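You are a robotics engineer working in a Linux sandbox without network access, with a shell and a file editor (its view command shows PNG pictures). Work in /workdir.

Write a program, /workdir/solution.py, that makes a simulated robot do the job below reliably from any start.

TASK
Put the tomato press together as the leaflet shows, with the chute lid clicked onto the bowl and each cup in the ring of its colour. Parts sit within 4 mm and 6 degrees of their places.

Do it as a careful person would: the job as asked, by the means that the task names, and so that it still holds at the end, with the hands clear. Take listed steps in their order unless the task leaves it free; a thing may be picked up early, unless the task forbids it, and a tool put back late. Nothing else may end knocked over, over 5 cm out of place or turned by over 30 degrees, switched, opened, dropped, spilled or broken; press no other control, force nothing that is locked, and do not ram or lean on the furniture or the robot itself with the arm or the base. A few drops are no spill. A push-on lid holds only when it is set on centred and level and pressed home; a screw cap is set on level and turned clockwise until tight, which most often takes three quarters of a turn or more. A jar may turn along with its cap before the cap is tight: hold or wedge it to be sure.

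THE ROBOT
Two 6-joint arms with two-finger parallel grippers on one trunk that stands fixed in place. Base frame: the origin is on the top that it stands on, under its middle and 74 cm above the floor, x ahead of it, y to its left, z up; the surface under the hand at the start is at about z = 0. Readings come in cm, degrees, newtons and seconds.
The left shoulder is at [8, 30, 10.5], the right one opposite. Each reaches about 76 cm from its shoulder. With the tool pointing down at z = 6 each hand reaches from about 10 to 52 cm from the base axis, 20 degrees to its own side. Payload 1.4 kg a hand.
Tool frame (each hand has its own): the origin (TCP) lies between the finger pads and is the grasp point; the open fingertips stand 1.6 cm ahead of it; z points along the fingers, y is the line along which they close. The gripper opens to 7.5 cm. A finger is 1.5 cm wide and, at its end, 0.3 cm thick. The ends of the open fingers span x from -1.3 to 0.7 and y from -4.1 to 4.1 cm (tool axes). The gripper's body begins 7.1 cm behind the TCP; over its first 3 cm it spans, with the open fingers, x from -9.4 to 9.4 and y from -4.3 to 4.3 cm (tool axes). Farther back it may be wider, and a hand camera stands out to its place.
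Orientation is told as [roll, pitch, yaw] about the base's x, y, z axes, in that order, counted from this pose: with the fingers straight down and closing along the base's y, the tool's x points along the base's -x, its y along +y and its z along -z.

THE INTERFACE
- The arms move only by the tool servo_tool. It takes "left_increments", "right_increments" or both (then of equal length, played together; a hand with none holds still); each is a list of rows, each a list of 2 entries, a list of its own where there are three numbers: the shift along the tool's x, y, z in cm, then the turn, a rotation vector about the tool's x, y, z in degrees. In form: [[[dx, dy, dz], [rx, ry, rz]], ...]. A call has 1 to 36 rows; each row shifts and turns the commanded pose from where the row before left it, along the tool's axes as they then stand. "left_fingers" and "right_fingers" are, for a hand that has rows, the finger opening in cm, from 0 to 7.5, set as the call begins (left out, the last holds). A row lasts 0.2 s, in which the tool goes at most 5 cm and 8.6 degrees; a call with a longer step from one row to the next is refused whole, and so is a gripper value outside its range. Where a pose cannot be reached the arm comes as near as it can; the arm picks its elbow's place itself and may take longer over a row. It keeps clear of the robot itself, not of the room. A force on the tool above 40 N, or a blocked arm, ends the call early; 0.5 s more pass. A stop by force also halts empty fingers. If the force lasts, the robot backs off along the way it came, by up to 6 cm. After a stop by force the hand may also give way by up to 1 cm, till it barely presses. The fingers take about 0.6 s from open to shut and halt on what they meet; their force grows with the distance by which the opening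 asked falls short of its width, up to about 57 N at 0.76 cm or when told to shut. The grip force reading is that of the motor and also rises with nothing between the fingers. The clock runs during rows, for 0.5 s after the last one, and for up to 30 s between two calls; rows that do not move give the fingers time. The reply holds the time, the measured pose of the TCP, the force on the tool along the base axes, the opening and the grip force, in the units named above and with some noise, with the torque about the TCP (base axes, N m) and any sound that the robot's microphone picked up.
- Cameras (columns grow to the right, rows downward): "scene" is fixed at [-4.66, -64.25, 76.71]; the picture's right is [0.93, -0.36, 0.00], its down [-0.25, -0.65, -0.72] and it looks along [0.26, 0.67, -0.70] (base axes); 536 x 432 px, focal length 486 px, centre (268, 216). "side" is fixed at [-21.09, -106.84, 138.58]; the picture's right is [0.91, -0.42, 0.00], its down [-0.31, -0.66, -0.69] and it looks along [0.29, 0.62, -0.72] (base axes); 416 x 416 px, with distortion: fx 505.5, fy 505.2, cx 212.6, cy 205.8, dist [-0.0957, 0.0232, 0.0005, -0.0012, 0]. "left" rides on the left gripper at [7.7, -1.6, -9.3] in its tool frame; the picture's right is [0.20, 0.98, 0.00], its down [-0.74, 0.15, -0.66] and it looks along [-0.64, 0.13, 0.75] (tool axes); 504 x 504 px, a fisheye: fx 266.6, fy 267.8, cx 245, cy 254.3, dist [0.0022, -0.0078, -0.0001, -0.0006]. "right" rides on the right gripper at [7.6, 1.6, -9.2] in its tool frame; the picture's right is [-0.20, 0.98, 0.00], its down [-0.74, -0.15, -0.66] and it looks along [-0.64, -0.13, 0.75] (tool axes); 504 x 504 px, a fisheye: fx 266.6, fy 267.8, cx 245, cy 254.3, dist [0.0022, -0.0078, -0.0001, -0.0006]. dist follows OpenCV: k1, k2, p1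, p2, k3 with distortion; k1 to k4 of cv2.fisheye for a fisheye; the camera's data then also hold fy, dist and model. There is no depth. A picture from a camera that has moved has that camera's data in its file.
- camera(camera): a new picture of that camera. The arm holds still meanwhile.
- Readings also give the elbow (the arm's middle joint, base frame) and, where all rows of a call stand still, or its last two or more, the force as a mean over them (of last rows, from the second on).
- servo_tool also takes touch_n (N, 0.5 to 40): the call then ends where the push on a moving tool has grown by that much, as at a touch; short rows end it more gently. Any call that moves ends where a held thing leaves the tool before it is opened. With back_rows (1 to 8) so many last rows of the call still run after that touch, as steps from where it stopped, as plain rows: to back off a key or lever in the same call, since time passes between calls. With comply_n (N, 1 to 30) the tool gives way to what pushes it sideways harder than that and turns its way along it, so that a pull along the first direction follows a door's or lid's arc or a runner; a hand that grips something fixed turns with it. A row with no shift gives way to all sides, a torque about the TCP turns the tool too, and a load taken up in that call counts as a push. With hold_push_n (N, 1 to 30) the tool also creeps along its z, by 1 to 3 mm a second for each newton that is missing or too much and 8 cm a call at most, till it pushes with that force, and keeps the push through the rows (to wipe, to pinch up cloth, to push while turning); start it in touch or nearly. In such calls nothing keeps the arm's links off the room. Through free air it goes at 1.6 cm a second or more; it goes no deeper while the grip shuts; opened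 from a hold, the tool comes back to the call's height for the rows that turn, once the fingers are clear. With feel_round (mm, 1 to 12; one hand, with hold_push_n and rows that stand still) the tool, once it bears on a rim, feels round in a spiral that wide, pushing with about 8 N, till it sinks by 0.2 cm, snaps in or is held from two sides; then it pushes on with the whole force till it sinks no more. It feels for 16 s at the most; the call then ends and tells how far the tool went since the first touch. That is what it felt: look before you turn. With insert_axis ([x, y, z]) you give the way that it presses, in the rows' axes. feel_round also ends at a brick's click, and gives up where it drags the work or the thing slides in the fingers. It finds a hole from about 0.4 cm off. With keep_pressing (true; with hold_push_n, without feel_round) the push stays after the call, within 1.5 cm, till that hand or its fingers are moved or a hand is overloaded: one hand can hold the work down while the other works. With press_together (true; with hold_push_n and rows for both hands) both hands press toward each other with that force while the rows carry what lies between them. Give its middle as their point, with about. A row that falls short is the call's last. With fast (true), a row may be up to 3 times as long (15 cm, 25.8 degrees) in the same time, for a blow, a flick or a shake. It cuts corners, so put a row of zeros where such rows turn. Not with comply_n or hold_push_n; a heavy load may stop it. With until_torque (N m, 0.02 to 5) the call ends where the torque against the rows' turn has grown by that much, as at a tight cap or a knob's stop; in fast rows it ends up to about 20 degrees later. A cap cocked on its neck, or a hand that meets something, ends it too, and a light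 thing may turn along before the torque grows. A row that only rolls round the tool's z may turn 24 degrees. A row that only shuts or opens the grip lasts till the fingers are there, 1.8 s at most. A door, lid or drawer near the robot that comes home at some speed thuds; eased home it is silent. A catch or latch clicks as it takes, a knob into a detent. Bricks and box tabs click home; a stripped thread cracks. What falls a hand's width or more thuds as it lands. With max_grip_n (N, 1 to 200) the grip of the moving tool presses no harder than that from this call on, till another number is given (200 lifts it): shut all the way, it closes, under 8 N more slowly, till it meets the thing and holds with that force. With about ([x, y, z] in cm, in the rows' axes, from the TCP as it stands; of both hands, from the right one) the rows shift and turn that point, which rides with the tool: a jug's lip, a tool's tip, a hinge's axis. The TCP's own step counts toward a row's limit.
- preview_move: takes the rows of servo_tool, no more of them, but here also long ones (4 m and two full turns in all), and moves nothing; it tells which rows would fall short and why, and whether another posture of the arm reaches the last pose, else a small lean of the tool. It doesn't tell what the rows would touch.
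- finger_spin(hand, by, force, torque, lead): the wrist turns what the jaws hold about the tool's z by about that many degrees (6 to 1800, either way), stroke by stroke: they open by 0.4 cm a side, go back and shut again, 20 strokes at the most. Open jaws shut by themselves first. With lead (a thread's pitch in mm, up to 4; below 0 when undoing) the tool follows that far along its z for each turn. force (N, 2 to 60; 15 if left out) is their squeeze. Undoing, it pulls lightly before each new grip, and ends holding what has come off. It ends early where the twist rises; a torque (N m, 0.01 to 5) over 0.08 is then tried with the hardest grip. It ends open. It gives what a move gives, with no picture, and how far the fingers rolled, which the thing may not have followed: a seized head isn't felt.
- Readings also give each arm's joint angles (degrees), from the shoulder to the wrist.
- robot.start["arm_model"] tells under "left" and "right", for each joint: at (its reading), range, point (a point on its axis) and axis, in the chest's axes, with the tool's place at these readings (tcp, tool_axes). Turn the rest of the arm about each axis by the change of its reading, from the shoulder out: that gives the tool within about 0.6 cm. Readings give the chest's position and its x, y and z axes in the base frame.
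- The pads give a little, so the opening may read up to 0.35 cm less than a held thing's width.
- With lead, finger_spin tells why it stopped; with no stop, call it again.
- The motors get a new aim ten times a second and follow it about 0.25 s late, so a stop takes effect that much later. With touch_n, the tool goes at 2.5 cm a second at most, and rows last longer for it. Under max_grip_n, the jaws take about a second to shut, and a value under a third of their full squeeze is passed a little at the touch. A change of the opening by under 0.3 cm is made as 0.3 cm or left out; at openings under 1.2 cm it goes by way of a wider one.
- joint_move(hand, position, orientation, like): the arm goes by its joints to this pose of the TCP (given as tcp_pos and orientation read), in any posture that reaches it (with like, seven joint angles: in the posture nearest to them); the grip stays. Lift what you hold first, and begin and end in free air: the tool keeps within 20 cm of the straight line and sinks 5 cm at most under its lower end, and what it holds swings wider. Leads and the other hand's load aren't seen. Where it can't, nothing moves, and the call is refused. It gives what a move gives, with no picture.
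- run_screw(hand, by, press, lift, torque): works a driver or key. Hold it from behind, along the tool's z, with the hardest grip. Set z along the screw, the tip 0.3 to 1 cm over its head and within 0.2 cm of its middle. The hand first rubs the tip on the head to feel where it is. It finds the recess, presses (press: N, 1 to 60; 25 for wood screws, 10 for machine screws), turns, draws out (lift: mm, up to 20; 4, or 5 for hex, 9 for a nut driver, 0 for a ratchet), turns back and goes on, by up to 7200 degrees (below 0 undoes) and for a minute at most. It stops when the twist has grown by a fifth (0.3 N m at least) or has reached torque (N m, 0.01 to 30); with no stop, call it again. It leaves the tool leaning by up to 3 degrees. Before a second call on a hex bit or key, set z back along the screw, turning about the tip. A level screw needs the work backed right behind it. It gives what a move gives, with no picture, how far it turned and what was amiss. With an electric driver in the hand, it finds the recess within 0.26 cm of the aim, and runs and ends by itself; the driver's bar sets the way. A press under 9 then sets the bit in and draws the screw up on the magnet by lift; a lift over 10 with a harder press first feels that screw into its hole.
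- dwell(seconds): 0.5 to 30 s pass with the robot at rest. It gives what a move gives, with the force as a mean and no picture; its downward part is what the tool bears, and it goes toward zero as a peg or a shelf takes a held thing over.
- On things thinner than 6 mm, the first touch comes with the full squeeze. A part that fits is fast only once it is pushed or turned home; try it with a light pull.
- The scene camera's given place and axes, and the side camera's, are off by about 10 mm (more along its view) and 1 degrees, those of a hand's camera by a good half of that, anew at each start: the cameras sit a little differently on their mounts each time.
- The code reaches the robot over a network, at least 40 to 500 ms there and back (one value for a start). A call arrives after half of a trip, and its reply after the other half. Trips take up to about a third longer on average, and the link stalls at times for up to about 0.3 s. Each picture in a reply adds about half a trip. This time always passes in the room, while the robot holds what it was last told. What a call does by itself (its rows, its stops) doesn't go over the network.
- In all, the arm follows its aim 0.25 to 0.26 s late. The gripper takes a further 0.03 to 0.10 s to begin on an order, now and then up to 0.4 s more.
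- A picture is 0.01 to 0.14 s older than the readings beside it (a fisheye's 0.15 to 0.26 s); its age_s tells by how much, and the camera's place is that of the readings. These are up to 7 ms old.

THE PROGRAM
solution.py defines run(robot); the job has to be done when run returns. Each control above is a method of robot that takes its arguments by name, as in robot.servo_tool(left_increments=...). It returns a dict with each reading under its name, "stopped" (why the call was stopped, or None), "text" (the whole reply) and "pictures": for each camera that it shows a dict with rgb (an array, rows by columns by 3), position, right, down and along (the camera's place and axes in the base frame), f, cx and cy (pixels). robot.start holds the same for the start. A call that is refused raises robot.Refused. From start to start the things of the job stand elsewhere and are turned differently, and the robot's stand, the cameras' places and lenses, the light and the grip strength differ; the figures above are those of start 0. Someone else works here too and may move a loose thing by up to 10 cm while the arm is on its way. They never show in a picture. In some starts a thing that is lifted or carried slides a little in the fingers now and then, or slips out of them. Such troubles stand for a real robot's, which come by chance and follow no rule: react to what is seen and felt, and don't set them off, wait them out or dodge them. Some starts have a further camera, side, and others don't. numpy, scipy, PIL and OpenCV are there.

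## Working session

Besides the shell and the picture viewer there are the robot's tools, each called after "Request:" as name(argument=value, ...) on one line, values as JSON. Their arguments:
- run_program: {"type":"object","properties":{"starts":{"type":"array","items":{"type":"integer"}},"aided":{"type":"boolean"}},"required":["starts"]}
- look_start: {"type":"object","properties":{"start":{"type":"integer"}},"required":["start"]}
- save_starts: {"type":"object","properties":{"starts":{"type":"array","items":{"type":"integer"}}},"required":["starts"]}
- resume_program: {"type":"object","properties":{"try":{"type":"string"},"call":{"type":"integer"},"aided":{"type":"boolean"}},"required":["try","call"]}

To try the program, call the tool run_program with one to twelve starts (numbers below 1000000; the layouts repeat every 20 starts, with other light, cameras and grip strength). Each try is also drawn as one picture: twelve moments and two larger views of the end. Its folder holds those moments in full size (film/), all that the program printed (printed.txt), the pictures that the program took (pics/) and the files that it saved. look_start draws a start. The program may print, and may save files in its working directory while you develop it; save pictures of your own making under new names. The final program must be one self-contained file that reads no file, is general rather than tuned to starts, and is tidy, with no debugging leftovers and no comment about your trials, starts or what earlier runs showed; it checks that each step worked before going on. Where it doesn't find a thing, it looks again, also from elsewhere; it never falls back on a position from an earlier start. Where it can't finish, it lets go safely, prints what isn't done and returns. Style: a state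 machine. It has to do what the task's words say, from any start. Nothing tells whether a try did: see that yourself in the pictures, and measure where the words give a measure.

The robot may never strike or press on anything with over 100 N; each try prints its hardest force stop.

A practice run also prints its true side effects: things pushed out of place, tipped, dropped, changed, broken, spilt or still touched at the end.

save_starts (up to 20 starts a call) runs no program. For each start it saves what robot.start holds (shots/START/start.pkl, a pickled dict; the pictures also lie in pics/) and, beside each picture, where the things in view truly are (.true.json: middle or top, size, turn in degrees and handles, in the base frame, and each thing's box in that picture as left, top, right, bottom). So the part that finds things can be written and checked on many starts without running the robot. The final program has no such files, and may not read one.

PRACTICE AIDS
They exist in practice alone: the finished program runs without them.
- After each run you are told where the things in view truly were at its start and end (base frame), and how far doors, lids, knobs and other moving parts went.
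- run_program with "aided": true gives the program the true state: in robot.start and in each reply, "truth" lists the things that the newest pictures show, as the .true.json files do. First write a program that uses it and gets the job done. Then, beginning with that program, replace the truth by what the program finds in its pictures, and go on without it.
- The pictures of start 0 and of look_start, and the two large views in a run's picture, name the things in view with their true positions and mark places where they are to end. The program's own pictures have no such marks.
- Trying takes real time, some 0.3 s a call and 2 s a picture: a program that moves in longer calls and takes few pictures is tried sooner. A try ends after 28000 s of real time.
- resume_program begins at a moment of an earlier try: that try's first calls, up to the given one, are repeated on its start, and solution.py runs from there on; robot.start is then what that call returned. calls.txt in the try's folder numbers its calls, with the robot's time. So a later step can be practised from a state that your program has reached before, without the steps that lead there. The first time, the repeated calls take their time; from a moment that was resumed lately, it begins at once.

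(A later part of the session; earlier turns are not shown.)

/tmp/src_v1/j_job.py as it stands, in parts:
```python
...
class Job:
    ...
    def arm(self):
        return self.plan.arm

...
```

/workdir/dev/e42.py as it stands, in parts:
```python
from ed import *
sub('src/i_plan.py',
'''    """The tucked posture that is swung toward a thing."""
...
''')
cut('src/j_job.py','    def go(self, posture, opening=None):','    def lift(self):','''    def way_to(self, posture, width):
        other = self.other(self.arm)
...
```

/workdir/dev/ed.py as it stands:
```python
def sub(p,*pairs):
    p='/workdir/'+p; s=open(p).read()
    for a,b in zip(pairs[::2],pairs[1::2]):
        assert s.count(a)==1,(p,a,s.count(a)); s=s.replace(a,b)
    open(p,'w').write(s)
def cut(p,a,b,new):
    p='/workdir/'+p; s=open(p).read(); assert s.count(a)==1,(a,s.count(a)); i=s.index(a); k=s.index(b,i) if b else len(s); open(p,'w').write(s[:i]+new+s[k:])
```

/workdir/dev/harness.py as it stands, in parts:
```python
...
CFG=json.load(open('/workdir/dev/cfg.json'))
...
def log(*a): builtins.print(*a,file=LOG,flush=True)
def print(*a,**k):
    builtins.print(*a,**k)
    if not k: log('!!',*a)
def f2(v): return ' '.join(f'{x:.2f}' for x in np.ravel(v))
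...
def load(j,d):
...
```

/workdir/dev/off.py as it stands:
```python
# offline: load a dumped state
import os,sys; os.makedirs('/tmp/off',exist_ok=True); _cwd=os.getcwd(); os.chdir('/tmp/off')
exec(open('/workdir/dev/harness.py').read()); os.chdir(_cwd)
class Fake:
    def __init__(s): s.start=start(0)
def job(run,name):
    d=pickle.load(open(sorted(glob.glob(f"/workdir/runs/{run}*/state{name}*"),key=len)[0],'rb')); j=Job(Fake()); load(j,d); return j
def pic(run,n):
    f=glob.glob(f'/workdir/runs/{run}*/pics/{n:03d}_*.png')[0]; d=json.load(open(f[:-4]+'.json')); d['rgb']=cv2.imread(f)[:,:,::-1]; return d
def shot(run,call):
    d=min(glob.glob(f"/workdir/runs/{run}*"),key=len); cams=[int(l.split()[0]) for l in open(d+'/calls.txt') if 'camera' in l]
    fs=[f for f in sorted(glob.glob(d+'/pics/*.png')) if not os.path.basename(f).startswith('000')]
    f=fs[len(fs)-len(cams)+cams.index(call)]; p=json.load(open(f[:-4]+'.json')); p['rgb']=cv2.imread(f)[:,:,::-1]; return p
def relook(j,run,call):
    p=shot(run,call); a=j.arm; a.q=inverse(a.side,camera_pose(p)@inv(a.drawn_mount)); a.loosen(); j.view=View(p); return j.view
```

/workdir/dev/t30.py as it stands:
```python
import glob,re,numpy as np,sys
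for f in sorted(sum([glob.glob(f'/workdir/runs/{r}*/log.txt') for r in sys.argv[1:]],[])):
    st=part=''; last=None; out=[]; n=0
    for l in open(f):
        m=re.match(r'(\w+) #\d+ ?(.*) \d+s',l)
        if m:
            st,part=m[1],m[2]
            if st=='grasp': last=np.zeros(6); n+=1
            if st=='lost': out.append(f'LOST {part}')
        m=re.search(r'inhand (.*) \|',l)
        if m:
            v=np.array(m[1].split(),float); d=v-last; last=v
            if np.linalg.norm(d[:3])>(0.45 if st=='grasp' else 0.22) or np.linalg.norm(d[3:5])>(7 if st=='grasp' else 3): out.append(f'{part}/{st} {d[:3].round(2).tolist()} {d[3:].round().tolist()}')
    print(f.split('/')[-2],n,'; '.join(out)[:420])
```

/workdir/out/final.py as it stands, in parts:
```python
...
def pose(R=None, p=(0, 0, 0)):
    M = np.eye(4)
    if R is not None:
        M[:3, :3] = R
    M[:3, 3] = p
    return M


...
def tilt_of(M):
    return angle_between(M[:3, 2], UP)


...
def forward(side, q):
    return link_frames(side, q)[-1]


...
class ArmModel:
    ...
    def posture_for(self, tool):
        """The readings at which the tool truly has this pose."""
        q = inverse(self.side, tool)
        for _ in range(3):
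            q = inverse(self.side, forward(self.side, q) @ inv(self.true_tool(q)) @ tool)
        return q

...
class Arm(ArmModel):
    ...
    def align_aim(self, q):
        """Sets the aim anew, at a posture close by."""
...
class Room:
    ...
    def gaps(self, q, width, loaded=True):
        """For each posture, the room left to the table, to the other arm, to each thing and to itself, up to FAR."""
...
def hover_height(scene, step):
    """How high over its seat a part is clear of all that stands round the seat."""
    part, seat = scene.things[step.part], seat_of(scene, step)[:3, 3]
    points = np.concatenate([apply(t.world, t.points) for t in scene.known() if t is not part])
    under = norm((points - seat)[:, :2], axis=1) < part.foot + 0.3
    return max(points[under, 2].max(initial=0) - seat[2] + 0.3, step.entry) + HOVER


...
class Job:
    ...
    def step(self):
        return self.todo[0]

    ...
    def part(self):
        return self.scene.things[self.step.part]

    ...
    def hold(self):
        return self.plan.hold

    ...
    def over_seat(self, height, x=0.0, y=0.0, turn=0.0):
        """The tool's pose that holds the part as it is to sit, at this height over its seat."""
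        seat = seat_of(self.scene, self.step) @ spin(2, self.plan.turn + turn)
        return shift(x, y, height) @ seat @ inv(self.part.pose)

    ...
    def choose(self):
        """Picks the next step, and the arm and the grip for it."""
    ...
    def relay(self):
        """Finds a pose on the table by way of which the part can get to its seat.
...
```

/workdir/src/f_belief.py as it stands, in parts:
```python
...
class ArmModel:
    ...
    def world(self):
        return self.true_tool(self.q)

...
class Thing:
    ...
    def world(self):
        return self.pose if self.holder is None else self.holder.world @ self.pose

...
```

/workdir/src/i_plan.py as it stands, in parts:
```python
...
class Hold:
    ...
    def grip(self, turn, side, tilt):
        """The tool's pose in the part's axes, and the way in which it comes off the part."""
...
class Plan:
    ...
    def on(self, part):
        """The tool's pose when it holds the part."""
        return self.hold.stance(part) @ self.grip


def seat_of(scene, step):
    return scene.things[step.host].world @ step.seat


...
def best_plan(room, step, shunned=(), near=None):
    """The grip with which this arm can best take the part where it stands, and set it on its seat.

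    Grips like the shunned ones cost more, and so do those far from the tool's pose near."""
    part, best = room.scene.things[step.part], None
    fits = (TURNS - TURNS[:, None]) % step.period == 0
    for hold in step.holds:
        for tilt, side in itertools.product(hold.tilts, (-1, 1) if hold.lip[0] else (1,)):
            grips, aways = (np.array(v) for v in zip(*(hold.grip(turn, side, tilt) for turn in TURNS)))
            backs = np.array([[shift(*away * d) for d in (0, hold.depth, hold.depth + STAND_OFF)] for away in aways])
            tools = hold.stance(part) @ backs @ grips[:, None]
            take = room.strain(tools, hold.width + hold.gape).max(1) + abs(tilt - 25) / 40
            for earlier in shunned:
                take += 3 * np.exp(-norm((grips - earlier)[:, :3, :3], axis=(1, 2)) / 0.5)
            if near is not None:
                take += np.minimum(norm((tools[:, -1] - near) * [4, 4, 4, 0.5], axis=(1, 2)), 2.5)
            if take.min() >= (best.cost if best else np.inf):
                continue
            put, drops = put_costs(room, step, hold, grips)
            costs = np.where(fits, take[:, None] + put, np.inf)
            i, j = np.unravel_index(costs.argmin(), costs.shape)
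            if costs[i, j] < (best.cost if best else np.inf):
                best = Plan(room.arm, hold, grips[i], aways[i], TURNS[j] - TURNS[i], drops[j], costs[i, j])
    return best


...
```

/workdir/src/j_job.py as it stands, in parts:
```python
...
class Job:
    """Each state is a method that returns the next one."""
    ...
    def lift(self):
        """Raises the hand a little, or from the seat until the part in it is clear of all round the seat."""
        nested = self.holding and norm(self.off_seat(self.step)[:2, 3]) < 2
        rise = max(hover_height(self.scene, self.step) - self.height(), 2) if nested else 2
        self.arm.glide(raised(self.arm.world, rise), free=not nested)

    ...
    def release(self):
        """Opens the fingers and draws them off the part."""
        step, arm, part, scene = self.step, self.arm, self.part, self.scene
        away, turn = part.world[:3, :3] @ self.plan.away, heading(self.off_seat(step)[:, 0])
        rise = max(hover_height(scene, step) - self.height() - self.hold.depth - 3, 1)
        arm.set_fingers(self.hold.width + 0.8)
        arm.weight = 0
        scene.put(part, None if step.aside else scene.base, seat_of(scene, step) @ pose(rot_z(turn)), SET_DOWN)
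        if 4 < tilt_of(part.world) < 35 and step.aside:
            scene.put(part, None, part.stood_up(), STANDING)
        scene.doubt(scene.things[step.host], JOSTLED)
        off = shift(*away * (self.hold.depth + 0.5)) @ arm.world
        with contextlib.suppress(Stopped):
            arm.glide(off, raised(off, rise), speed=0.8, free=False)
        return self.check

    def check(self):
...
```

View /workdir/out/a.png

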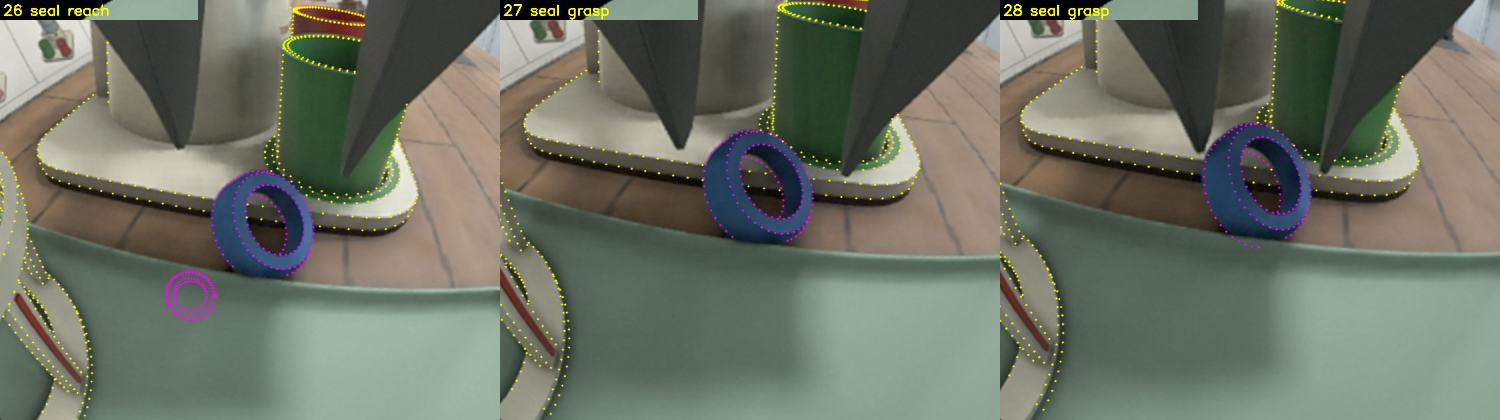

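```bash
cd /workdir/dev; export OMP_NUM_THREADS=1 OPENBLAS_NUM_THREADS=1; cat > e1.py <<'EOF'
from ed import *
sub('src/i_plan.py',
"""            for earlier in shunned:
""","""            askew = np.abs(tools[:, 0, :3, 1] @ part.world[:3, 2]) * bool(hold.shut)
            take += np.where(askew < 0.25, 8 * askew, np.inf)
            for earlier in shunned:
""")
EOF
python e1.py; cat > t31.py <<'EOF'
from off import *
def tell(run,name):
    j=job(run,name); t0=time.time(); r=j.choose()
    print(run,name,'tilt',round(tilt_of(j.part.world)),r.__name__)
    if r.__name__=='relay': r=j.relay()
    print('  ',r.__name__,j.plan and (j.plan.arm.name,j.plan.hold.lip,round(tilt_of(j.plan.grip@pose(TOOL_DOWN))),j.plan.drop,round(j.plan.cost,1),'askew',round(j.plan.on(j.part)[:3,1]@j.part.world[:3,2],2)),j.step.aside and (seat_of(j.scene,j.step)[:3,3].round(1),round(tilt_of(seat_of(j.scene,j.step)))),round(time.time()-t0))
for n in ('100_choose','114_choose'): tell('024_start40',n)
j=job('024_start40','104_grasp') if 0 else job('024_start40','102_grasp'); print(tilt_of(j.part.world))
j.plan=None; r=j.choose(); print(r.__name__)
if r.__name__=='relay': r=j.relay()
print('  ',r.__name__,j.plan and (j.plan.arm.name,j.plan.hold.lip,round(tilt_of(j.plan.grip@pose(TOOL_DOWN))),j.plan.drop,round(j.plan.cost,1),'askew',round(j.plan.on(j.part)[:3,1]@j.part.world[:3,2],2)),j.step.aside and (seat_of(j.scene,j.step)[:3,3].round(1),round(tilt_of(seat_of(j.scene,j.step)))))
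EOF
python t31.py; grep -n "def lying_tilts" -B3 -A40 ../src/f_belief.py
```

```text
seal: no grip takes it from where it is to its seat
024_start40 100_choose tilt 25 relay
   reach ('left', (1.83, 1.15), 0, np.float64(0.0), np.float64(15.5), 'askew', np.float64(0.0)) (array([38.6, 42.2,  0.3]), 0) 6
seal: no grip takes it from where it is to its seat
024_start40 114_choose tilt 23 relay
   reach ('left', (1.83, 1.15), 0, np.float64(0.0), np.float64(14.2), 'askew', np.float64(0.0)) (array([38.6, 42.2,  0.3]), 0) 6
39.53261441561552
reach
   reach ('left', (0, 1.15), 18, np.float64(0.3), np.float64(22.5), 'askew', np.float64(0.23)) False
146-        turn = pose(rot_z(heading(direction)))
147-        self.solids = transformed(self.shape, turn @ SQUASHED @ turn.T)
148-
149:    def lying_tilts(self):
150-        """The tilts at which it can lie on its side."""
151-        points = skin_of([s for s in self.shape if s in self.body or isinstance(s, Rib)], 0.3)[0]
152-        profile = np.c_[np.hypot(*points[:, :2].T), points[:, 2]]
153-        hull = ConvexHull(profile.round(1))
154-        sides = zip(hull.equations, profile[hull.simplices])
155-        return [heading((-z, r)) for (r, z, _), (a, b) in sides if r > 0.5 and norm(a - b) > 2]
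156-
157-    def safe_lean(self):
158-        """A tilt from which it falls back onto its foot."""
159-        return min(0.6 * heading((self.middle[2], self.points[self.points[:, 2] < 0.1, 0].max())), 25)
160-
161-    def resting(self, R):
162-        """Its pose when it rests at this orientation, with its middle over the origin."""
163-        return pose(R, -np.r_[R[:2] @ self.middle, (self.points @ R[2]).min()])
164-
165-    def stood_up(self):
166-        """The pose in which it would stand on the table, right under its present place."""
167-        world = self.world
168-        return pose(turn_onto(world[:3, 2], UP) @ world[:3, :3], (*world[:2, 3], self.stands_at))
169-
170-    def about_middle(self, spread, R):
171-        """A covariance told about its middle in level axes, as that of a nudge when it has orientation R."""
172-        J = carried(pose(R.T, self.middle), np.eye(4))
173-        return J @ spread @ J.T
174-
175-    @property
176-    def world(self):
177-        return self.pose if self.holder is None else self.holder.world @ self.pose
178-
179-    def terms(self, M):
180-        """How the errors of this thing and of its holder move a pose M that rides with it."""
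181-        return [(self, carried(self.world, M))] + ([] if self.holder is None else self.holder.terms(M))
```

```bash
cd /workdir/dev; export OMP_NUM_THREADS=1 OPENBLAS_NUM_THREADS=1; cat > t32.py <<'EOF'
from off import *
R={}
for d in sorted(glob.glob('/workdir/runs/02[24]_*')):
    for f in sorted(glob.glob(d+'/state*_lower.pkl')):
        j=Job(Fake()); load(j,pickle.load(open(f,'rb')))
        room=j.room(j.arm); H=np.r_[j.plan.drop,np.linspace(1.1,hover_height(j.scene,j.step),4)]
        q=j.arm.posture_for(np.array([j.over_seat(h) for h in H])); g=room.gaps(q,j.hold.width+.6,loaded=False).min()
        R.setdefault(j.step.part,[]).append((round(float(g),2),float(j.plan.drop),os.path.basename(d)[9:]))
for k,v in R.items(): print(k,sorted(v)[:6],'median',np.median([x[0] for x in v]))
EOF
time python t32.py
```

```text
red cup [(2.59, 0.0, '29'), (2.64, 0.0, '36'), (2.68, 0.0, '31'), (2.68, 0.0, '56'), (2.69, 0.0, '30'), (2.81, 0.0, '41')] median 3.0700000000000003
green cup [(1.97, 0.0, '32'), (2.25, 0.0, '52'), (2.67, 0.0, '33'), (2.69, 0.0, '45'), (2.87, 0.0, '29'), (2.9, 0.0, '35')] median 3.08
bowl [(2.53, 0.0, '33'), (2.55, 0.0, '53'), (3.08, 0.0, '36'), (3.61, 0.0, '56'), (3.74, 0.0, '29'), (3.79, 0.0, '40')] median 3.83
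seal [(0.04, 0.9, '43'), (0.06, 0.3, '33'), (0.09, 0.0, '53'), (0.11, 0.3, '39'), (0.22, 0.3, '42'), (0.23, 0.3, '56')] median 0.4
cage [(0.3, 1.1, '29'), (0.37, 1.1, '28'), (0.38, 1.1, '48'), (0.39, 1.1, '30'), (0.39, 1.1, '37'), (0.39, 1.1, '38')] median 0.47
sieve [(0.58, 1.1, '30'), (0.62, 1.1, '29'), (0.65, 1.1, '39'), (0.68, 1.1, '42'), (0.68, 1.1, '43'), (0.7, 1.1, '26')] median 0.78
auger [(1.2, 0.0, '29'), (1.32, 0.0, '27'), (1.5, 0.0, '43'), (1.53, 0.0, '33'), (1.56, 0.0, '31'), (1.56, 0.0, '52')] median 1.78
lid [(2.37, 0.0, '27'), (2.38, 0.0, '43'), (2.43, 0.0, '48'), (2.44, 0.0, '39'), (2.44, 0.0, '45'), (2.45, 0.0, '38')] median 2.55
funnel [(1.33, 0.0, '27'), (1.46, 0.0, '53'), (1.48, 0.0, '38'), (1.49, 0.0, '31'), (1.49, 0.0, '41'), (1.49, 0.0, '41')] median 1.61
pusher [(0.75, 0.0, '30'), (0.75, 0.0, '33'), (0.77, 0.0, '31'), (0.8, 0.0, '53'), (0.86, 0.0, '34'), (0.87, 0.0, '27')] median 0.98
real	0m49.924s
user	0m48.601s
sys	0m1.284s
```

```bash
cd /workdir/dev; cat > e2.py <<'EOF'
from ed import *
sub('src/j_job.py',
"""        with contextlib.suppress(Stopped):
            self.lift()
        if self.lookouts""","""        with contextlib.suppress(Stopped):
            self.lift()
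            self.arm.align_aim(self.arm.q)
        if self.lookouts""")
EOF
python e2.py; cat > drop2.py <<'EOF'
# dev: lets the seal go somewhere in its carry, several times
RNG=np.random.default_rng(int(abs(time.time()*1000))%10**6)
_fol=Arm.follow
def follow(s,postures,*a,**k):
    if ST.get('drop') and ST['state']=='carry':
        h=ST.pop('drop'); P=np.array(postures); n=min(max(int(h*len(P)),2),len(P)-5)
        _fol(s,P[:n]); _fol(s,P[n:n+3],fingers=6.0); log('DROPPED at row',n,'of',len(P),f2(forward(s.side,P[n])[:3,3]))
        return _fol(s,P[n+3:],fingers=4.0)
    return _fol(s,postures,*a,**k)
Arm.follow=follow
_grasp=Job.grasp; ST['left']=CFG.get('times',3)
def grasp(j):
    r=_grasp(j)
    if r.__name__=='carry' and j.step.part=='seal' and not j.step.aside and ST['left']:
        ST['drop']=RNG.uniform(*CFG.get('span',(.1,.6))); ST['left']-=1; j.setbacks=0
    return r
Job.grasp=grasp
EOF
echo '{"extra":"/workdir/dev/drop2.py","until":"cage","times":3}' > cfg.json; cat ../solution.py; cd ..; python dev/t30.py 019 020 021 022 024 2>/dev/null | grep -i lost | cut -c1-250; for f in runs/02[024]_*/log.txt runs/019_*/log.txt; do awk '/^grasp #.* seal/{g=1} g&&/truth/{t[++n]=$2" "$3" "$4" tilt "$8} /^lost #.* seal/&&!d{print FILENAME, t[1], "->", t[n]; d=1}' $f; done
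```

```text
import os
os.environ['OMP_NUM_THREADS']=os.environ['OPENBLAS_NUM_THREADS']='1'
exec(open('/workdir/dev/harness.py').read())
019_start19 13 LOST seal; seal/carry [-0.01, -0.09, -0.51] [-1.0, 0.0, 4.0]; seal/enter [0.06, 0.27, -0.17] [3.0, -1.0, -0.0]
019_start9 11 seal/recover [0.12, 0.15, 0.0] [18.0, -12.0, -0.0]; LOST seal
020_start9 4 seal/recover [0.11, -0.86, -0.86] [-5.0, -0.0, 0.0]; LOST seal
021_start0 14 LOST red cup; seal/grasp [-0.43, -0.92, -0.87] [-8.0, 2.0, 13.0]; LOST seal; LOST lid; LOST funnel; LOST pusher
021_start12 6 LOST green cup; LOST seal aside
021_start16 16 LOST green cup; LOST seal; LOST cage; LOST pusher
021_start3 17 LOST red cup; LOST seal aside; LOST cage; LOST auger; LOST lid; LOST funnel; LOST pusher
021_start6 15 LOST red cup; LOST green cup; LOST bowl; bowl/enter [0.16, 0.23, -0.06] [2.0, -2.0, -2.0]; seal/grasp [0.23, -0.23, -0.47] [-2.0, -1.0, 0.0]; seal/enter [-0.12, 0.11, -0.16] [0.0, 0.0, -0.0]; LOST lid; LOST funnel
021_start9 15 LOST red cup; LOST bowl; LOST seal; sieve/recover [-0.24, 1.65, -1.12] [23.0, 0.0, -0.0]; LOST sieve; lid/grasp [0.23, 0.04, -0.4] [0.0, -1.0, 0.0]; LOST lid
022_start28 11 seal/grasp [-0.32, -0.51, -1.32] [-4.0, 3.0, -0.0]; LOST seal; lid/grasp [0.31, 0.01, -1.61] [-0.0, -1.0, -0.0]
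022_start36 13 bowl/grasp [0.08, -0.35, -0.43] [-2.0, 0.0, 1.0]; LOST seal; sieve/carry [-0.16, -0.37, -0.35] [-2.0, 1.0, 0.0]
024_start39 13 LOST seal; seal/grasp [0.07, 0.13, 0.1] [17.0, 1.0, 1.0]; sieve/carry [-0.35, -0.16, -0.07] [-2.0, 3.0, 0.0]
024_start40 16 LOST seal; seal/grasp [-0.15, -0.33, -1.2] [5.0, 39.0, 2.0]; LOST seal; seal/grasp [-0.2, -0.43, -1.18] [-3.0, 42.0, -1.0]; LOST seal; seal/grasp [0.01, -0.41, -0.98] [-3.0, 40.0, -1.0]; LOST seal; seal/grasp [-0.28, -0.49, -1.37] [-2.
024_start43 12 LOST seal; seal/grasp [-0.09, 0.09, -0.04] [16.0, 11.0, 0.0]; LOST seal
runs/020_start9/log.txt -22.09 -4.96 1.00 tilt 0 -> -0.32 -0.37 16.00 tilt 3
runs/022_start28/log.txt -22.84 -15.64 1.00 tilt 0 -> -22.73 -15.54 1.00 tilt 0
runs/022_start36/log.txt -17.57 -4.88 1.00 tilt 0 -> -12.26 -2.04 1.90 tilt 2
runs/024_start39/log.txt -16.79 -6.64 1.00 tilt 0 -> -15.17 -4.95 1.60 tilt 16
runs/024_start40/log.txt -20.04 -11.42 1.00 tilt 0 -> -12.45 -6.14 2.00 tilt 41
runs/024_start43/log.txt -17.66 -14.70 1.00 tilt 0 -> 15.69 6.33 1.30 tilt 20
runs/019_start19/log.txt -16.79 -6.64 1.00 tilt 0 -> -16.81 -6.84 1.00 tilt 0
runs/019_start9/log.txt -18.98 -9.19 1.00 tilt 0 -> 0.01 0.01 11.10 tilt 0
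```

Request:
run_program(starts=[0,1,2,3,4,5,6,7,8,9,10,11], aided=true)

```text
start 0: the program ran to its end; ended at 243 s after 101 calls; force stops 0; side effects: none; picture: runs/025_start0/film.png
truly, at the start (base frame, cm): tomato press base middle [33.2, 8.8, 7.5], turned -86.0 degrees; green skin cup middle [21.4, -11.8, 3.9], turned 87.0 degrees; red sauce cup middle [24.9, -22.2, 3.9], turned -86.0 degrees; press bowl middle [37.2, 46.3, 3.5], turned -86.0 degrees; shaft seal middle [23.4, 28.2, 1.0], turned -86.0 degrees; wiper cage middle [38.1, 30.5, 3.6], turned 17.0 degrees; sieve basket middle [19.8, 45.9, 4.2], turned -115.0 degrees; press auger middle [22.9, -34.3, 4.1], turned -12.0 degrees; feed funnel middle [40.6, -29.0, 2.2], turned -86.0 degrees; tomato pusher middle [20.9, 35.2, 4.4], turned 107.0 degrees; chute lid middle [36.8, -15.9, 4.7], turned 91.0 degrees; white drying tray middle [33.3, -21.7, 0.6], turned -86.0 degrees; green drying tray middle [31.5, 38.7, 0.6], turned -86.0 degrees; press leaflet middle [60.4, 10.5, 13.3], turned -86.0 degrees
truly, at the end (base frame, cm): tomato press base middle [33.2, 8.8, 7.5], turned -86.0 degrees; green skin cup middle [26.4, 14.2, 4.0], turned 119.0 degrees; red sauce cup middle [27.2, 2.7, 4.0], turned -94.0 degrees; press bowl middle [35.8, 9.0, 13.1], turned -87.0 degrees; shaft seal middle [27.9, 24.0, 1.6], turned -60.0 degrees; wiper cage middle [38.1, 30.5, 3.6], turned 17.0 degrees; sieve basket middle [19.8, 45.9, 4.2], turned -115.0 degrees; press auger middle [22.9, -34.3, 4.1], turned -12.0 degrees; feed funnel middle [40.6, -29.0, 2.2], turned -86.0 degrees; tomato pusher middle [20.9, 35.2, 4.4], turned 107.0 degrees; chute lid middle [36.8, -15.9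, 4.7], turned 91.0 degrees; white drying tray middle [33.3, -21.7, 0.6], turned -86.0 degrees; green drying tray middle [31.5, 38.7, 0.6], turned -86.0 degrees; press leaflet middle [60.4, 10.5, 13.3], turned -86.0 degrees
seal: it left the fingers over its seat
seal: it doesn't sit right
seal: no grip takes it from where it is to its seat
Not put in place: seal, cage, sieve, auger, lid, funnel, pusher.

start 1: the program ran to its end; ended at 507 s after 222 calls; force stops 0; side effects: none; picture: runs/025_start1/film.png
truly, at the start (base frame, cm): tomato press base middle [33.2, 8.8, 7.5], turned -86.0 degrees; green skin cup middle [29.0, -13.0, 3.9], turned -136.0 degrees; red sauce cup middle [27.8, -24.3, 3.9], turned -86.0 degrees; press bowl middle [35.0, 46.7, 3.5], turned -83.0 degrees; shaft seal middle [25.7, 26.6, 1.0], turned -17.0 degrees; wiper cage middle [36.2, 29.5, 3.6], turned -164.0 degrees; sieve basket middle [20.0, 46.5, 4.2], turned -83.0 degrees; press auger middle [18.1, -31.3, 3.7], turned 160.0 degrees; feed funnel middle [47.3, -34.6, 2.2], turned -105.0 degrees; tomato pusher middle [21.2, 36.2, 4.4], turned -83.0 degrees; chute lid middle [42.6, -15.8, 4.7], turned -86.0 degrees; white drying tray middle [36.4, -23.7, 0.6], turned -86.0 degrees; green drying tray middle [29.8, 38.8, 0.6], turned -83.0 degrees; press leaflet middle [60.1, 9.8, 13.3], turned -90.0 degrees
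truly, at the end (base frame, cm): tomato press base middle [33.2, 8.8, 7.5], turned -86.0 degrees; green skin cup middle [26.3, 14.2, 4.0], turned -120.0 degrees; red sauce cup middle [27.2, 2.8, 4.0], turned -70.0 degrees; press bowl middle [35.8, 9.0, 13.1], turned -87.0 degrees; shaft seal middle [36.1, 9.0, 11.1], turned 177.0 degrees; wiper cage middle [31.5, 33.8, 3.6], turned -164.0 degrees; sieve basket middle [20.0, 46.5, 4.2], turned -83.0 degrees; press auger middle [18.1, -31.3, 3.7], turned 160.0 degrees; feed funnel middle [47.3, -34.6, 2.2], turned -105.0 degrees; tomato pusher middle [21.3, 36.2, 4.4], turned -83.0 degrees; chute lid middle [42.6, -15.8, 4.7], turned -86.0 degrees; press leaflet middle [60.1, 9.8, 13.3], turned -90.0 degrees; white drying tray middle [36.4, -23.7, 0.6], turned -86.0 degrees; green drying tray middle [29.8, 38.8, 0.6], turned -83.0 degrees
seal: as it is held, it can't be set on its seat
seal: it left the fingers over its seat
seal: it isn't to be seen on its seat
seal: it left the fingers over its seat
seal: it isn't to be seen on its seat
seal: it isn't where it was
seal: it isn't in the fingers
seal: it isn't where it was
seal: it isn't where it was
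seal: it isn't where it was
seal: it isn't where it was
seal: it slid in the fingers
seal: it left the fingers over its seat
seal: it isn't to be seen on its seat
seal: it left the fingers over its seat
seal: it isn't to be seen on its seat

start 2: the program ran to its end; ended at 351 s after 169 calls; force stops 0; side effects: none; picture: runs/025_start2/film.png
truly, at the start (base frame, cm): tomato press base middle [33.2, -1.2, 7.5], turned -86.0 degrees; green skin cup middle [27.8, -20.4, 3.9], turned 24.0 degrees; red sauce cup middle [25.0, -31.8, 3.9], turned -92.0 degrees; press bowl middle [37.6, 35.9, 3.5], turned -86.0 degrees; shaft seal middle [28.7, 18.8, 1.0], turned 92.0 degrees; wiper cage middle [39.4, 20.4, 3.6], turned -86.0 degrees; sieve basket middle [21.1, 39.3, 4.2], turned -156.0 degrees; press auger middle [27.6, -42.5, 4.1], turned 72.0 degrees; feed funnel middle [42.5, -44.1, 2.2], turned 13.0 degrees; tomato pusher middle [19.9, 18.9, 4.4], turned -151.0 degrees; chute lid middle [40.6, -25.0, 4.7], turned -92.0 degrees; white drying tray middle [33.5, -32.1, 0.6], turned -92.0 degrees; green drying tray middle [31.9, 28.3, 0.6], turned -86.0 degrees; press leaflet middle [60.1, -0.1, 13.3], turned -90.0 degrees
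truly, at the end (base frame, cm): tomato press base middle [33.2, -1.2, 7.5], turned -86.0 degrees; green skin cup middle [26.6, 4.2, 4.0], turned 79.0 degrees; red sauce cup middle [27.2, -7.2, 4.0], turned -81.0 degrees; press bowl middle [35.9, -1.1, 13.1], turned -87.0 degrees; shaft seal middle [36.3, -1.0, 11.1], turned -28.0 degrees; wiper cage middle [39.4, 20.4, 3.6], turned -86.0 degrees; sieve basket middle [21.1, 39.4, 4.2], turned -156.0 degrees; press auger middle [27.6, -42.5, 4.1], turned 72.0 degrees; feed funnel middle [42.5, -44.1, 2.2], turned 13.0 degrees; tomato pusher middle [19.9, 18.9, 4.4], turned -151.0 degrees; chute lid middle [40.6, -25.0, 4.7], turned -92.0 degrees; press leaflet middle [60.1, -0.1, 13.3], turned -90.0 degrees; white drying tray middle [33.5, -32.1, 0.6], turned -92.0 degrees; green drying tray middle [31.9, 28.3, 0.6], turned -86.0 degrees
seal: it left the fingers over its seat
seal: it isn't to be seen on its seat
seal: it left the fingers over its seat
seal: it isn't to be seen on its seat
seal: as it is held, it can't be set on its seat
seal: it left the fingers over its seat
seal: it isn't to be seen on its seat
seal: as it is held, it can't be set on its seat

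start 3: the program ran to its end; ended at 555 s after 286 calls; force stops 0; side effects: none; picture: runs/025_start3/film.png
truly, at the start (base frame, cm): tomato press base middle [33.2, 18.8, 7.5], turned -86.0 degrees; green skin cup middle [27.1, -4.9, 3.9], turned -84.0 degrees; red sauce cup middle [27.9, -18.0, 3.9], turned 29.0 degrees; press bowl middle [38.2, 55.5, 3.5], turned -88.0 degrees; shaft seal middle [20.3, 35.6, 1.0], turned -45.0 degrees; wiper cage middle [36.0, 40.2, 3.6], turned -84.0 degrees; sieve basket middle [23.2, 56.6, 4.2], turned -88.0 degrees; press auger middle [11.2, -17.2, 3.7], turned 180.0 degrees; feed funnel middle [44.9, -24.0, 2.2], turned 172.0 degrees; tomato pusher middle [23.5, 46.3, 4.4], turned -88.0 degrees; chute lid middle [42.6, -6.0, 4.7], turned -84.0 degrees; white drying tray middle [36.5, -14.0, 0.6], turned -84.0 degrees; press leaflet middle [59.8, 22.6, 13.3], turned -90.0 degrees; green drying tray middle [32.3, 48.1, 0.6], turned -88.0 degrees
truly, at the end (base frame, cm): tomato press base middle [33.2, 18.8, 7.5], turned -86.0 degrees; green skin cup middle [26.4, 24.3, 4.0], turned -57.0 degrees; red sauce cup middle [27.2, 12.6, 4.0], turned 29.0 degrees; press bowl middle [35.7, 19.0, 13.1], turned -87.0 degrees; shaft seal middle [17.1, 1.1, 0.6], turned 98.0 degrees; wiper cage middle [36.0, 40.2, 3.6], turned -84.0 degrees; sieve basket middle [23.2, 56.6, 4.2], turned -88.0 degrees; press auger middle [11.2, -17.2, 3.7], turned 180.0 degrees; feed funnel middle [44.9, -24.0, 2.2], turned 172.0 degrees; tomato pusher middle [23.5, 46.3, 4.4], turned -88.0 degrees; chute lid middle [42.6, -6.0, 4.7], turned -84.0 degrees; green drying tray middle [32.3, 48.1, 0.6], turned -88.0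 degrees; white drying tray middle [36.5, -14.0, 0.6], turned -84.0 degrees; press leaflet middle [59.8, 22.6, 13.3], turned -90.0 degrees
seal: no grip takes it from where it is to its seat
seal: it left the fingers over its seat
seal: it isn't to be seen on its seat
seal: it isn't where it was
seal: it left the fingers over its seat
seal: it isn't to be seen on its seat
seal: it isn't in the fingers
seal: it isn't in the fingers
seal: it isn't in the fingers
seal: it isn't in the fingers
seal: it isn't in the fingers
seal: it isn't in the fingers
seal: it isn't in the fingers
seal: it isn't in the fingers
seal: it isn't in the fingers
seal: it isn't in the fingers
seal: it isn't in the fingers
seal: it isn't in the fingers
Not put in place: seal, cage, sieve, auger, lid, funnel, pusher.

start 4: the program ran to its end; ended at 479 s after 192 calls; force stops 0; side effects: none; picture: runs/025_start4/film.png
truly, at the start (base frame, cm): tomato press base middle [32.6, 9.0, 7.5], turned -88.0 degrees; green skin cup middle [23.5, -14.1, 3.9], turned 12.0 degrees; red sauce cup middle [26.9, -25.3, 3.9], turned -86.0 degrees; press bowl middle [37.6, 45.8, 3.5], turned -86.0 degrees; shaft seal middle [30.1, 35.5, 1.0], turned 173.0 degrees; wiper cage middle [39.4, 30.3, 3.6], turned -86.0 degrees; sieve basket middle [20.4, 46.6, 4.2], turned 71.0 degrees; press auger middle [30.7, -34.9, 4.1], turned -86.0 degrees; feed funnel middle [45.4, -33.3, 2.2], turned 41.0 degrees; tomato pusher middle [20.2, 26.4, 4.4], turned 22.0 degrees; chute lid middle [41.7, -16.9, 4.7], turned -86.0 degrees; white drying tray middle [35.4, -24.7, 0.6], turned -86.0 degrees; green drying tray middle [31.9, 38.2, 0.6], turned -86.0 degrees; press leaflet middle [60.4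, 10.5, 13.3], turned -86.0 degrees
truly, at the end (base frame, cm): tomato press base middle [32.6, 9.0, 7.5], turned -88.0 degrees; green skin cup middle [26.1, 14.6, 4.0], turned 34.0 degrees; red sauce cup middle [26.3, 3.0, 4.0], turned -92.0 degrees; press bowl middle [35.3, 9.0, 13.1], turned -88.0 degrees; shaft seal middle [35.7, 9.1, 11.1], turned 86.0 degrees; wiper cage middle [39.4, 30.3, 3.6], turned -86.0 degrees; sieve basket middle [20.4, 46.6, 4.2], turned 71.0 degrees; press auger middle [30.7, -34.9, 4.1], turned -86.0 degrees; feed funnel middle [45.4, -33.3, 2.2], turned 41.0 degrees; tomato pusher middle [20.2, 26.4, 4.4], turned 22.0 degrees; chute lid middle [41.7, -16.9, 4.7], turned -86.0 degrees; press leaflet middle [60.4, 10.5, 13.3], turned -86.0 degrees; white drying tray middle [35.4, -24.7, 0.6], turned -86.0 degrees; green drying tray middle [31.9, 38.2, 0.6], turned -86.0 degrees
seal: it left the fingers over its seat
seal: it isn't to be seen on its seat
seal: it left the fingers over its seat
seal: it isn't to be seen on its seat
seal: no grip takes it from where it is to its seat
seal: it left the fingers over its seat
seal: it isn't to be seen on its seat

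start 5: the program ran to its end; ended at 718 s after 253 calls; force stops 0; side effects: none; picture: runs/025_start5/film.png
truly, at the start (base frame, cm): tomato press base middle [32.3, 14.0, 7.5], turned -86.0 degrees; green skin cup middle [24.0, -11.4, 3.9], turned 67.0 degrees; red sauce cup middle [31.8, -29.9, 3.9], turned -170.0 degrees; press bowl middle [37.6, 50.9, 3.5], turned -86.0 degrees; shaft seal middle [22.1, 34.8, 1.0], turned -175.0 degrees; wiper cage middle [39.4, 35.4, 3.6], turned -86.0 degrees; sieve basket middle [22.6, 51.5, 4.2], turned -86.0 degrees; press auger middle [16.4, -24.1, 3.7], turned 120.0 degrees; feed funnel middle [47.4, -27.6, 2.2], turned -85.0 degrees; tomato pusher middle [23.2, 41.2, 4.4], turned -86.0 degrees; chute lid middle [41.4, -9.6, 4.7], turned -84.0 degrees; white drying tray middle [35.3, -17.6, 0.6], turned -84.0 degrees; green drying tray middle [31.9, 43.3, 0.6], turned -86.0 degrees; press leaflet middle [60.5, 16.1, 13.3], turned -91.0 degrees
truly, at the end (base frame, cm): tomato press base middle [32.3, 14.0, 7.5], turned -86.0 degrees; green skin cup middle [25.6, 19.3, 4.0], turned 89.0 degrees; red sauce cup middle [26.3, 7.9, 4.0], turned -136.0 degrees; press bowl middle [34.9, 14.1, 13.1], turned -85.0 degrees; shaft seal middle [39.5, -1.2, 1.6], turned -96.0 degrees; wiper cage middle [39.4, 35.4, 3.6], turned -86.0 degrees; sieve basket middle [22.6, 51.5, 4.2], turned -86.0 degrees; press auger middle [16.4, -24.1, 3.7], turned 120.0 degrees; feed funnel middle [47.4, -27.6, 2.2], turned -85.0 degrees; tomato pusher middle [23.2, 41.2, 4.4], turned -86.0 degrees; chute lid middle [41.4, -9.6, 4.7], turned -84.0 degrees; green drying tray middle [31.9, 43.3, 0.6], turned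 -86.0 degrees; white drying tray middle [35.3, -17.6, 0.6], turned -84.0 degrees; press leaflet middle [60.5, 16.1, 13.3], turned -91.0 degrees
seal: no grip takes it from where it is to its seat
seal: it left the fingers over its seat
seal: it isn't to be seen on its seat
seal: it isn't in the fingers
seal: no grip takes it from where it is to its seat
seal: it isn't where it was
seal: no grip takes it from where it is to its seat
seal: it isn't where it was
seal: no grip takes it from where it is to its seat
seal: it isn't where it was
seal: no grip takes it from where it is to its seat
seal: it isn't where it was
seal: no grip takes it from where it is to its seat
seal: it isn't where it was
seal: no grip takes it from where it is to its seat
Not put in place: seal, cage, sieve, auger, lid, funnel, pusher.

start 6: the program ran to its end; ended at 242 s after 100 calls; force stops 0; side effects: none; picture: runs/025_start6/film.png
truly, at the start (base frame, cm): tomato press base middle [32.5, 18.6, 7.5], turned -88.0 degrees; green skin cup middle [26.5, -1.2, 3.9], turned -86.0 degrees; red sauce cup middle [27.7, -19.9, 3.9], turned -116.0 degrees; press bowl middle [37.6, 55.9, 3.5], turned -86.0 degrees; shaft seal middle [29.8, 43.4, 1.0], turned -175.0 degrees; wiper cage middle [39.4, 40.4, 3.6], turned -86.0 degrees; sieve basket middle [22.6, 56.5, 4.2], turned -86.0 degrees; press auger middle [6.9, -10.8, 3.7], turned 139.0 degrees; feed funnel middle [41.9, -22.4, 2.2], turned -157.0 degrees; tomato pusher middle [23.2, 46.2, 4.4], turned -86.0 degrees; chute lid middle [41.9, -2.8, 4.7], turned -86.0 degrees; green drying tray middle [31.9, 48.3, 0.6], turned -86.0 degrees; white drying tray middle [35.6, -10.6, 0.6], turned -86.0 degrees
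truly, at the end (base frame, cm): tomato press base middle [32.5, 18.6, 7.5], turned -88.0 degrees; green skin cup middle [25.8, 24.1, 4.0], turned -64.0 degrees; red sauce cup middle [26.3, 12.7, 4.0], turned -127.0 degrees; press bowl middle [35.1, 18.7, 13.1], turned -87.0 degrees; shaft seal middle [32.5, 34.8, 1.5], turned -180.0 degrees; wiper cage middle [39.4, 40.4, 3.6], turned -86.0 degrees; sieve basket middle [22.6, 56.5, 4.2], turned -86.0 degrees; press auger middle [6.9, -10.8, 3.7], turned 139.0 degrees; feed funnel middle [41.9, -22.4, 2.2], turned -157.0 degrees; tomato pusher middle [23.2, 46.2, 4.4], turned -86.0 degrees; chute lid middle [41.9, -2.8, 4.7], turned -86.0 degrees; green drying tray middle [31.9, 48.3, 0.6], turned -86.0 degrees; white drying tray middle [35.6, -10.6, 0.6], turned -86.0 degrees; press leaflet middle [60.4, 20.5, 13.3], turned -86.0 degrees
seal: it left the fingers over its seat
seal: it doesn't sit right
seal: no grip takes it from where it is to its seat
Not put in place: seal, cage, sieve, auger, lid, funnel, pusher.

start 7: the program ran to its end; ended at 386 s after 175 calls; force stops 0; side effects: none; picture: runs/025_start7/film.png
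truly, at the start (base frame, cm): tomato press base middle [33.2, 8.8, 7.5], turned -86.0 degrees; green skin cup middle [25.9, -10.5, 3.9], turned 139.0 degrees; red sauce cup middle [25.7, -22.3, 3.9], turned -85.0 degrees; press bowl middle [37.6, 45.9, 3.5], turned -86.0 degrees; shaft seal middle [29.7, 34.4, 1.0], turned -93.0 degrees; wiper cage middle [39.4, 30.4, 3.6], turned -86.0 degrees; sieve basket middle [20.3, 49.3, 4.2], turned -2.0 degrees; press auger middle [23.3, -31.8, 4.1], turned -171.0 degrees; feed funnel middle [41.7, -28.7, 2.2], turned -85.0 degrees; tomato pusher middle [21.9, 37.6, 4.4], turned -37.0 degrees; chute lid middle [40.4, -13.6, 4.7], turned -85.0 degrees; white drying tray middle [34.2, -21.6, 0.6], turned -85.0 degrees; green drying tray middle [31.9, 38.3, 0.6], turned -86.0 degrees; press leaflet middle [60.4, 10.5, 13.3], turned -86.0 degrees
truly, at the end (base frame, cm): tomato press base middle [33.2, 8.8, 7.5], turned -86.0 degrees; green skin cup middle [26.5, 14.1, 4.0], turned 158.0 degrees; red sauce cup middle [27.3, 2.5, 4.0], turned -95.0 degrees; press bowl middle [35.8, 9.0, 13.1], turned -87.0 degrees; shaft seal middle [36.3, 9.0, 11.1], turned -140.0 degrees; wiper cage middle [39.4, 30.4, 3.6], turned -86.0 degrees; sieve basket middle [20.3, 49.3, 4.2], turned -2.0 degrees; press auger middle [23.3, -31.8, 4.1], turned -171.0 degrees; feed funnel middle [41.7, -28.7, 2.2], turned -85.0 degrees; tomato pusher middle [21.9, 37.6, 4.4], turned -37.0 degrees; chute lid middle [40.4, -13.6, 4.7], turned -85.0 degrees; press leaflet middle [60.4, 10.5, 13.3], turned -86.0 degrees; white drying tray middle [34.2, -21.6, 0.6], turned -85.0 degrees; green drying tray middle [31.9, 38.3, 0.6], turned -86.0 degrees
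seal: it left the fingers over its seat
seal: it isn't to be seen on its seat
seal: it isn't in the fingers
seal: it left the fingers over its seat
seal: it isn't to be seen on its seat
seal: it left the fingers over its seat
seal: it isn't to be seen on its seat

start 8: the program ran to its end; ended at 348 s after 168 calls; force stops 0; side effects: none; picture: runs/025_start8/film.png
truly, at the start (base frame, cm): tomato press base middle [33.2, 18.8, 7.5], turned -86.0 degrees; green skin cup middle [25.9, -7.4, 3.9], turned 85.0 degrees; red sauce cup middle [30.6, -19.0, 3.9], turned 130.0 degrees; press bowl middle [35.8, 56.2, 3.5], turned -92.0 degrees; shaft seal middle [19.0, 40.7, 1.0], turned -38.0 degrees; wiper cage middle [36.2, 40.6, 3.6], turned -92.0 degrees; sieve basket middle [19.4, 60.5, 4.2], turned -51.0 degrees; press auger middle [10.6, -11.3, 3.7], turned -142.0 degrees; feed funnel middle [46.0, -21.7, 2.2], turned 152.0 degrees; tomato pusher middle [20.6, 47.8, 4.4], turned -92.0 degrees; chute lid middle [39.2, -4.6, 4.7], turned 149.0 degrees; press leaflet middle [59.8, 26.9, 13.3], turned -87.0 degrees; white drying tray middle [35.6, -10.6, 0.6], turned -86.0 degrees; green drying tray middle [29.4, 49.2, 0.6], turned -92.0 degrees
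truly, at the end (base frame, cm): tomato press base middle [33.2, 18.8, 7.5], turned -86.0 degrees; green skin cup middle [26.6, 24.1, 4.0], turned 116.0 degrees; red sauce cup middle [27.2, 12.8, 4.0], turned 139.0 degrees; press bowl middle [35.9, 19.0, 13.1], turned -87.0 degrees; shaft seal middle [36.2, 19.1, 11.1], turned 17.0 degrees; wiper cage middle [36.2, 40.6, 3.6], turned -92.0 degrees; sieve basket middle [19.4, 60.5, 4.2], turned -51.0 degrees; press auger middle [10.6, -11.3, 3.7], turned -142.0 degrees; feed funnel middle [46.0, -21.7, 2.2], turned 152.0 degrees; tomato pusher middle [20.6, 47.9, 4.4], turned -92.0 degrees; chute lid middle [39.2, -4.6, 4.7], turned 149.0 degrees; press leaflet middle [59.8, 26.9, 13.3], turned -87.0 degrees; white drying tray middle [35.6, -10.6, 0.6], turned -86.0 degrees; green drying tray middle [29.4, 49.2, 0.6], turned -92.0 degrees
seal: it left the fingers over its seat
seal: it isn't to be seen on its seat
seal: it left the fingers over its seat
seal: it isn't to be seen on its seat
seal: it left the fingers over its seat
seal: it isn't to be seen on its seat

start 9: the program ran to its end; ended at 511 s after 221 calls; force stops 0; side effects: none; picture: runs/025_start9/film.png
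truly, at the start (base frame, cm): tomato press base middle [33.2, 8.8, 7.5], turned -86.0 degrees; green skin cup middle [27.5, -10.7, 3.9], turned 22.0 degrees; red sauce cup middle [25.9, -20.6, 3.9], turned -90.0 degrees; press bowl middle [36.2, 46.1, 3.5], turned -85.0 degrees; shaft seal middle [25.7, 27.3, 1.0], turned 31.0 degrees; wiper cage middle [38.4, 30.6, 3.6], turned -85.0 degrees; sieve basket middle [20.9, 48.5, 4.2], turned -16.0 degrees; press auger middle [23.4, -31.9, 4.1], turned -58.0 degrees; feed funnel middle [36.2, -30.3, 2.2], turned 87.0 degrees; tomato pusher middle [22.0, 36.0, 4.4], turned -85.0 degrees; chute lid middle [41.2, -13.2, 4.7], turned -90.0 degrees; white drying tray middle [34.4, -20.6, 0.6], turned -90.0 degrees; green drying tray middle [30.7, 38.4, 0.6], turned -85.0 degrees; press leaflet middle [60.4, 10.5, 13.3], turned -86.0 degrees
truly, at the end (base frame, cm): tomato press base middle [33.2, 8.8, 7.5], turned -86.0 degrees; green skin cup middle [26.6, 14.1, 4.0], turned 43.0 degrees; red sauce cup middle [27.1, 2.5, 4.0], turned -84.0 degrees; press bowl middle [35.8, 9.0, 13.1], turned -87.0 degrees; shaft seal middle [36.2, 8.8, 11.8], turned -172.0 degrees; wiper cage middle [38.4, 30.7, 3.6], turned -86.0 degrees; sieve basket middle [20.9, 48.5, 4.2], turned -16.0 degrees; press auger middle [23.4, -31.9, 4.1], turned -58.0 degrees; feed funnel middle [36.2, -30.3, 2.2], turned 87.0 degrees; tomato pusher middle [22.0, 36.0, 4.4], turned -85.0 degrees; chute lid middle [41.2, -13.2, 4.7], turned -90.0 degrees; white drying tray middle [34.4, -20.6, 0.6], turned -90.0 degrees; green drying tray middle [30.7, 38.4, 0.6], turned -85.0 degrees
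seal: it left the fingers over its seat
seal: it isn't to be seen on its seat
seal: it isn't in the fingers
seal: it left the fingers over its seat
seal: it isn't to be seen on its seat
seal: it left the fingers over its seat
seal: it isn't to be seen on its seat
seal: it doesn't go onto its seat
seal: it doesn't go onto its seat
seal: it left the fingers over its seat
seal: it doesn't sit right
seal: it isn't where it was
The seal was not found.
Not put in place: seal, cage, sieve, auger, lid, funnel, pusher.

start 10: the program ran to its end; ended at 345 s after 156 calls; force stops 0; side effects: none; picture: runs/025_start10/film.png
truly, at the start (base frame, cm): tomato press base middle [38.2, -26.2, 7.5], turned -86.0 degrees; green skin cup middle [35.7, -43.9, 3.9], turned 93.0 degrees; red sauce cup middle [13.1, -59.6, 3.5], turned -35.0 degrees; press bowl middle [40.0, 11.8, 3.5], turned -84.0 degrees; shaft seal middle [30.2, -7.7, 1.0], turned 89.0 degrees; wiper cage middle [42.1, -5.1, 3.6], turned 30.0 degrees; sieve basket middle [25.0, 11.8, 4.2], turned -84.0 degrees; press auger middle [33.9, -59.1, 4.1], turned 136.0 degrees; feed funnel middle [52.3, -62.9, 2.2], turned 31.0 degrees; tomato pusher middle [23.7, -0.1, 4.4], turned -40.0 degrees; chute lid middle [46.9, -47.8, 4.7], turned -86.0 degrees; white drying tray middle [40.6, -55.6, 0.6], turned -86.0 degrees; green drying tray middle [34.6, 4.0, 0.6], turned -84.0 degrees
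truly, at the end (base frame, cm): tomato press base middle [38.2, -26.2, 7.5], turned -86.0 degrees; green skin cup middle [31.6, -20.8, 4.0], turned 147.0 degrees; red sauce cup middle [32.2, -32.4, 4.0], turned 62.0 degrees; press bowl middle [40.9, -26.0, 13.1], turned -86.0 degrees; shaft seal middle [36.6, -18.9, 1.9], turned -44.0 degrees; wiper cage middle [42.1, -5.1, 3.6], turned 30.0 degrees; sieve basket middle [25.0, 11.8, 4.2], turned -84.0 degrees; press auger middle [33.9, -59.1, 4.1], turned 136.0 degrees; feed funnel middle [52.3, -62.9, 2.2], turned 31.0 degrees; tomato pusher middle [23.7, -0.1, 4.4], turned -40.0 degrees; chute lid middle [46.9, -47.8, 4.7], turned -86.0 degrees; green drying tray middle [34.6, 4.0, 0.6], turned -84.0 degrees; white drying tray middle [40.6, -55.6, 0.6], turned -86.0 degrees
seal: it left the fingers over its seat
seal: it isn't to be seen on its seat
seal: it left the fingers over its seat
seal: it isn't to be seen on its seat
seal: it left the fingers over its seat
seal: it isn't to be seen on its seat
seal: no grip takes it from where it is to its seat
Not put in place: seal, cage, sieve, auger, lid, funnel, pusher.

start 11: the program ran to its end; ended at 222 s after 92 calls; force stops 0; side effects: none; picture: runs/025_start11/film.png
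truly, at the start (base frame, cm): tomato press base middle [31.8, 8.9, 7.5], turned -88.0 degrees; green skin cup middle [24.1, -12.7, 3.9], turned -88.0 degrees; red sauce cup middle [24.5, -22.7, 3.9], turned -88.0 degrees; press bowl middle [37.3, 46.1, 3.5], turned -88.0 degrees; shaft seal middle [27.8, 28.1, 1.0], turned -178.0 degrees; wiper cage middle [38.7, 30.5, 3.6], turned -88.0 degrees; sieve basket middle [22.3, 47.2, 4.2], turned -88.0 degrees; press auger middle [28.4, -34.7, 4.1], turned 31.0 degrees; feed funnel middle [43.5, -33.2, 2.2], turned -50.0 degrees; tomato pusher middle [20.3, 36.7, 4.4], turned 81.0 degrees; chute lid middle [39.5, -14.7, 4.7], turned -88.0 degrees; white drying tray middle [33.0, -22.3, 0.6], turned -88.0 degrees; green drying tray middle [31.4, 38.7, 0.6], turned -88.0 degrees; press leaflet middle [60.6, 4.1, 13.3], turned -86.0 degrees
truly, at the end (base frame, cm): tomato press base middle [31.8, 8.9, 7.5], turned -88.0 degrees; green skin cup middle [25.1, 14.4, 4.0], turned -77.0 degrees; red sauce cup middle [25.7, 3.0, 4.0], turned -103.0 degrees; press bowl middle [34.3, 9.0, 13.1], turned -89.0 degrees; shaft seal middle [29.7, 18.1, 1.9], turned 155.0 degrees; wiper cage middle [38.7, 30.5, 3.6], turned -88.0 degrees; sieve basket middle [22.3, 47.2, 4.2], turned -88.0 degrees; press auger middle [28.4, -34.7, 4.1], turned 31.0 degrees; feed funnel middle [43.5, -33.2, 2.2], turned -50.0 degrees; tomato pusher middle [20.3, 36.7, 4.4], turned 81.0 degrees; chute lid middle [39.5, -14.7, 4.7], turned -88.0 degrees; green drying tray middle [31.4, 38.7, 0.6], turned -88.0 degrees; white drying tray middle [33.0, -22.3, 0.6], turned -88.0 degrees
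seal: it left the fingers over its seat
seal: it isn't to be seen on its seat
seal: no grip takes it from where it is to its seat
Not put in place: seal, cage, sieve, auger, lid, funnel, pusher.
```

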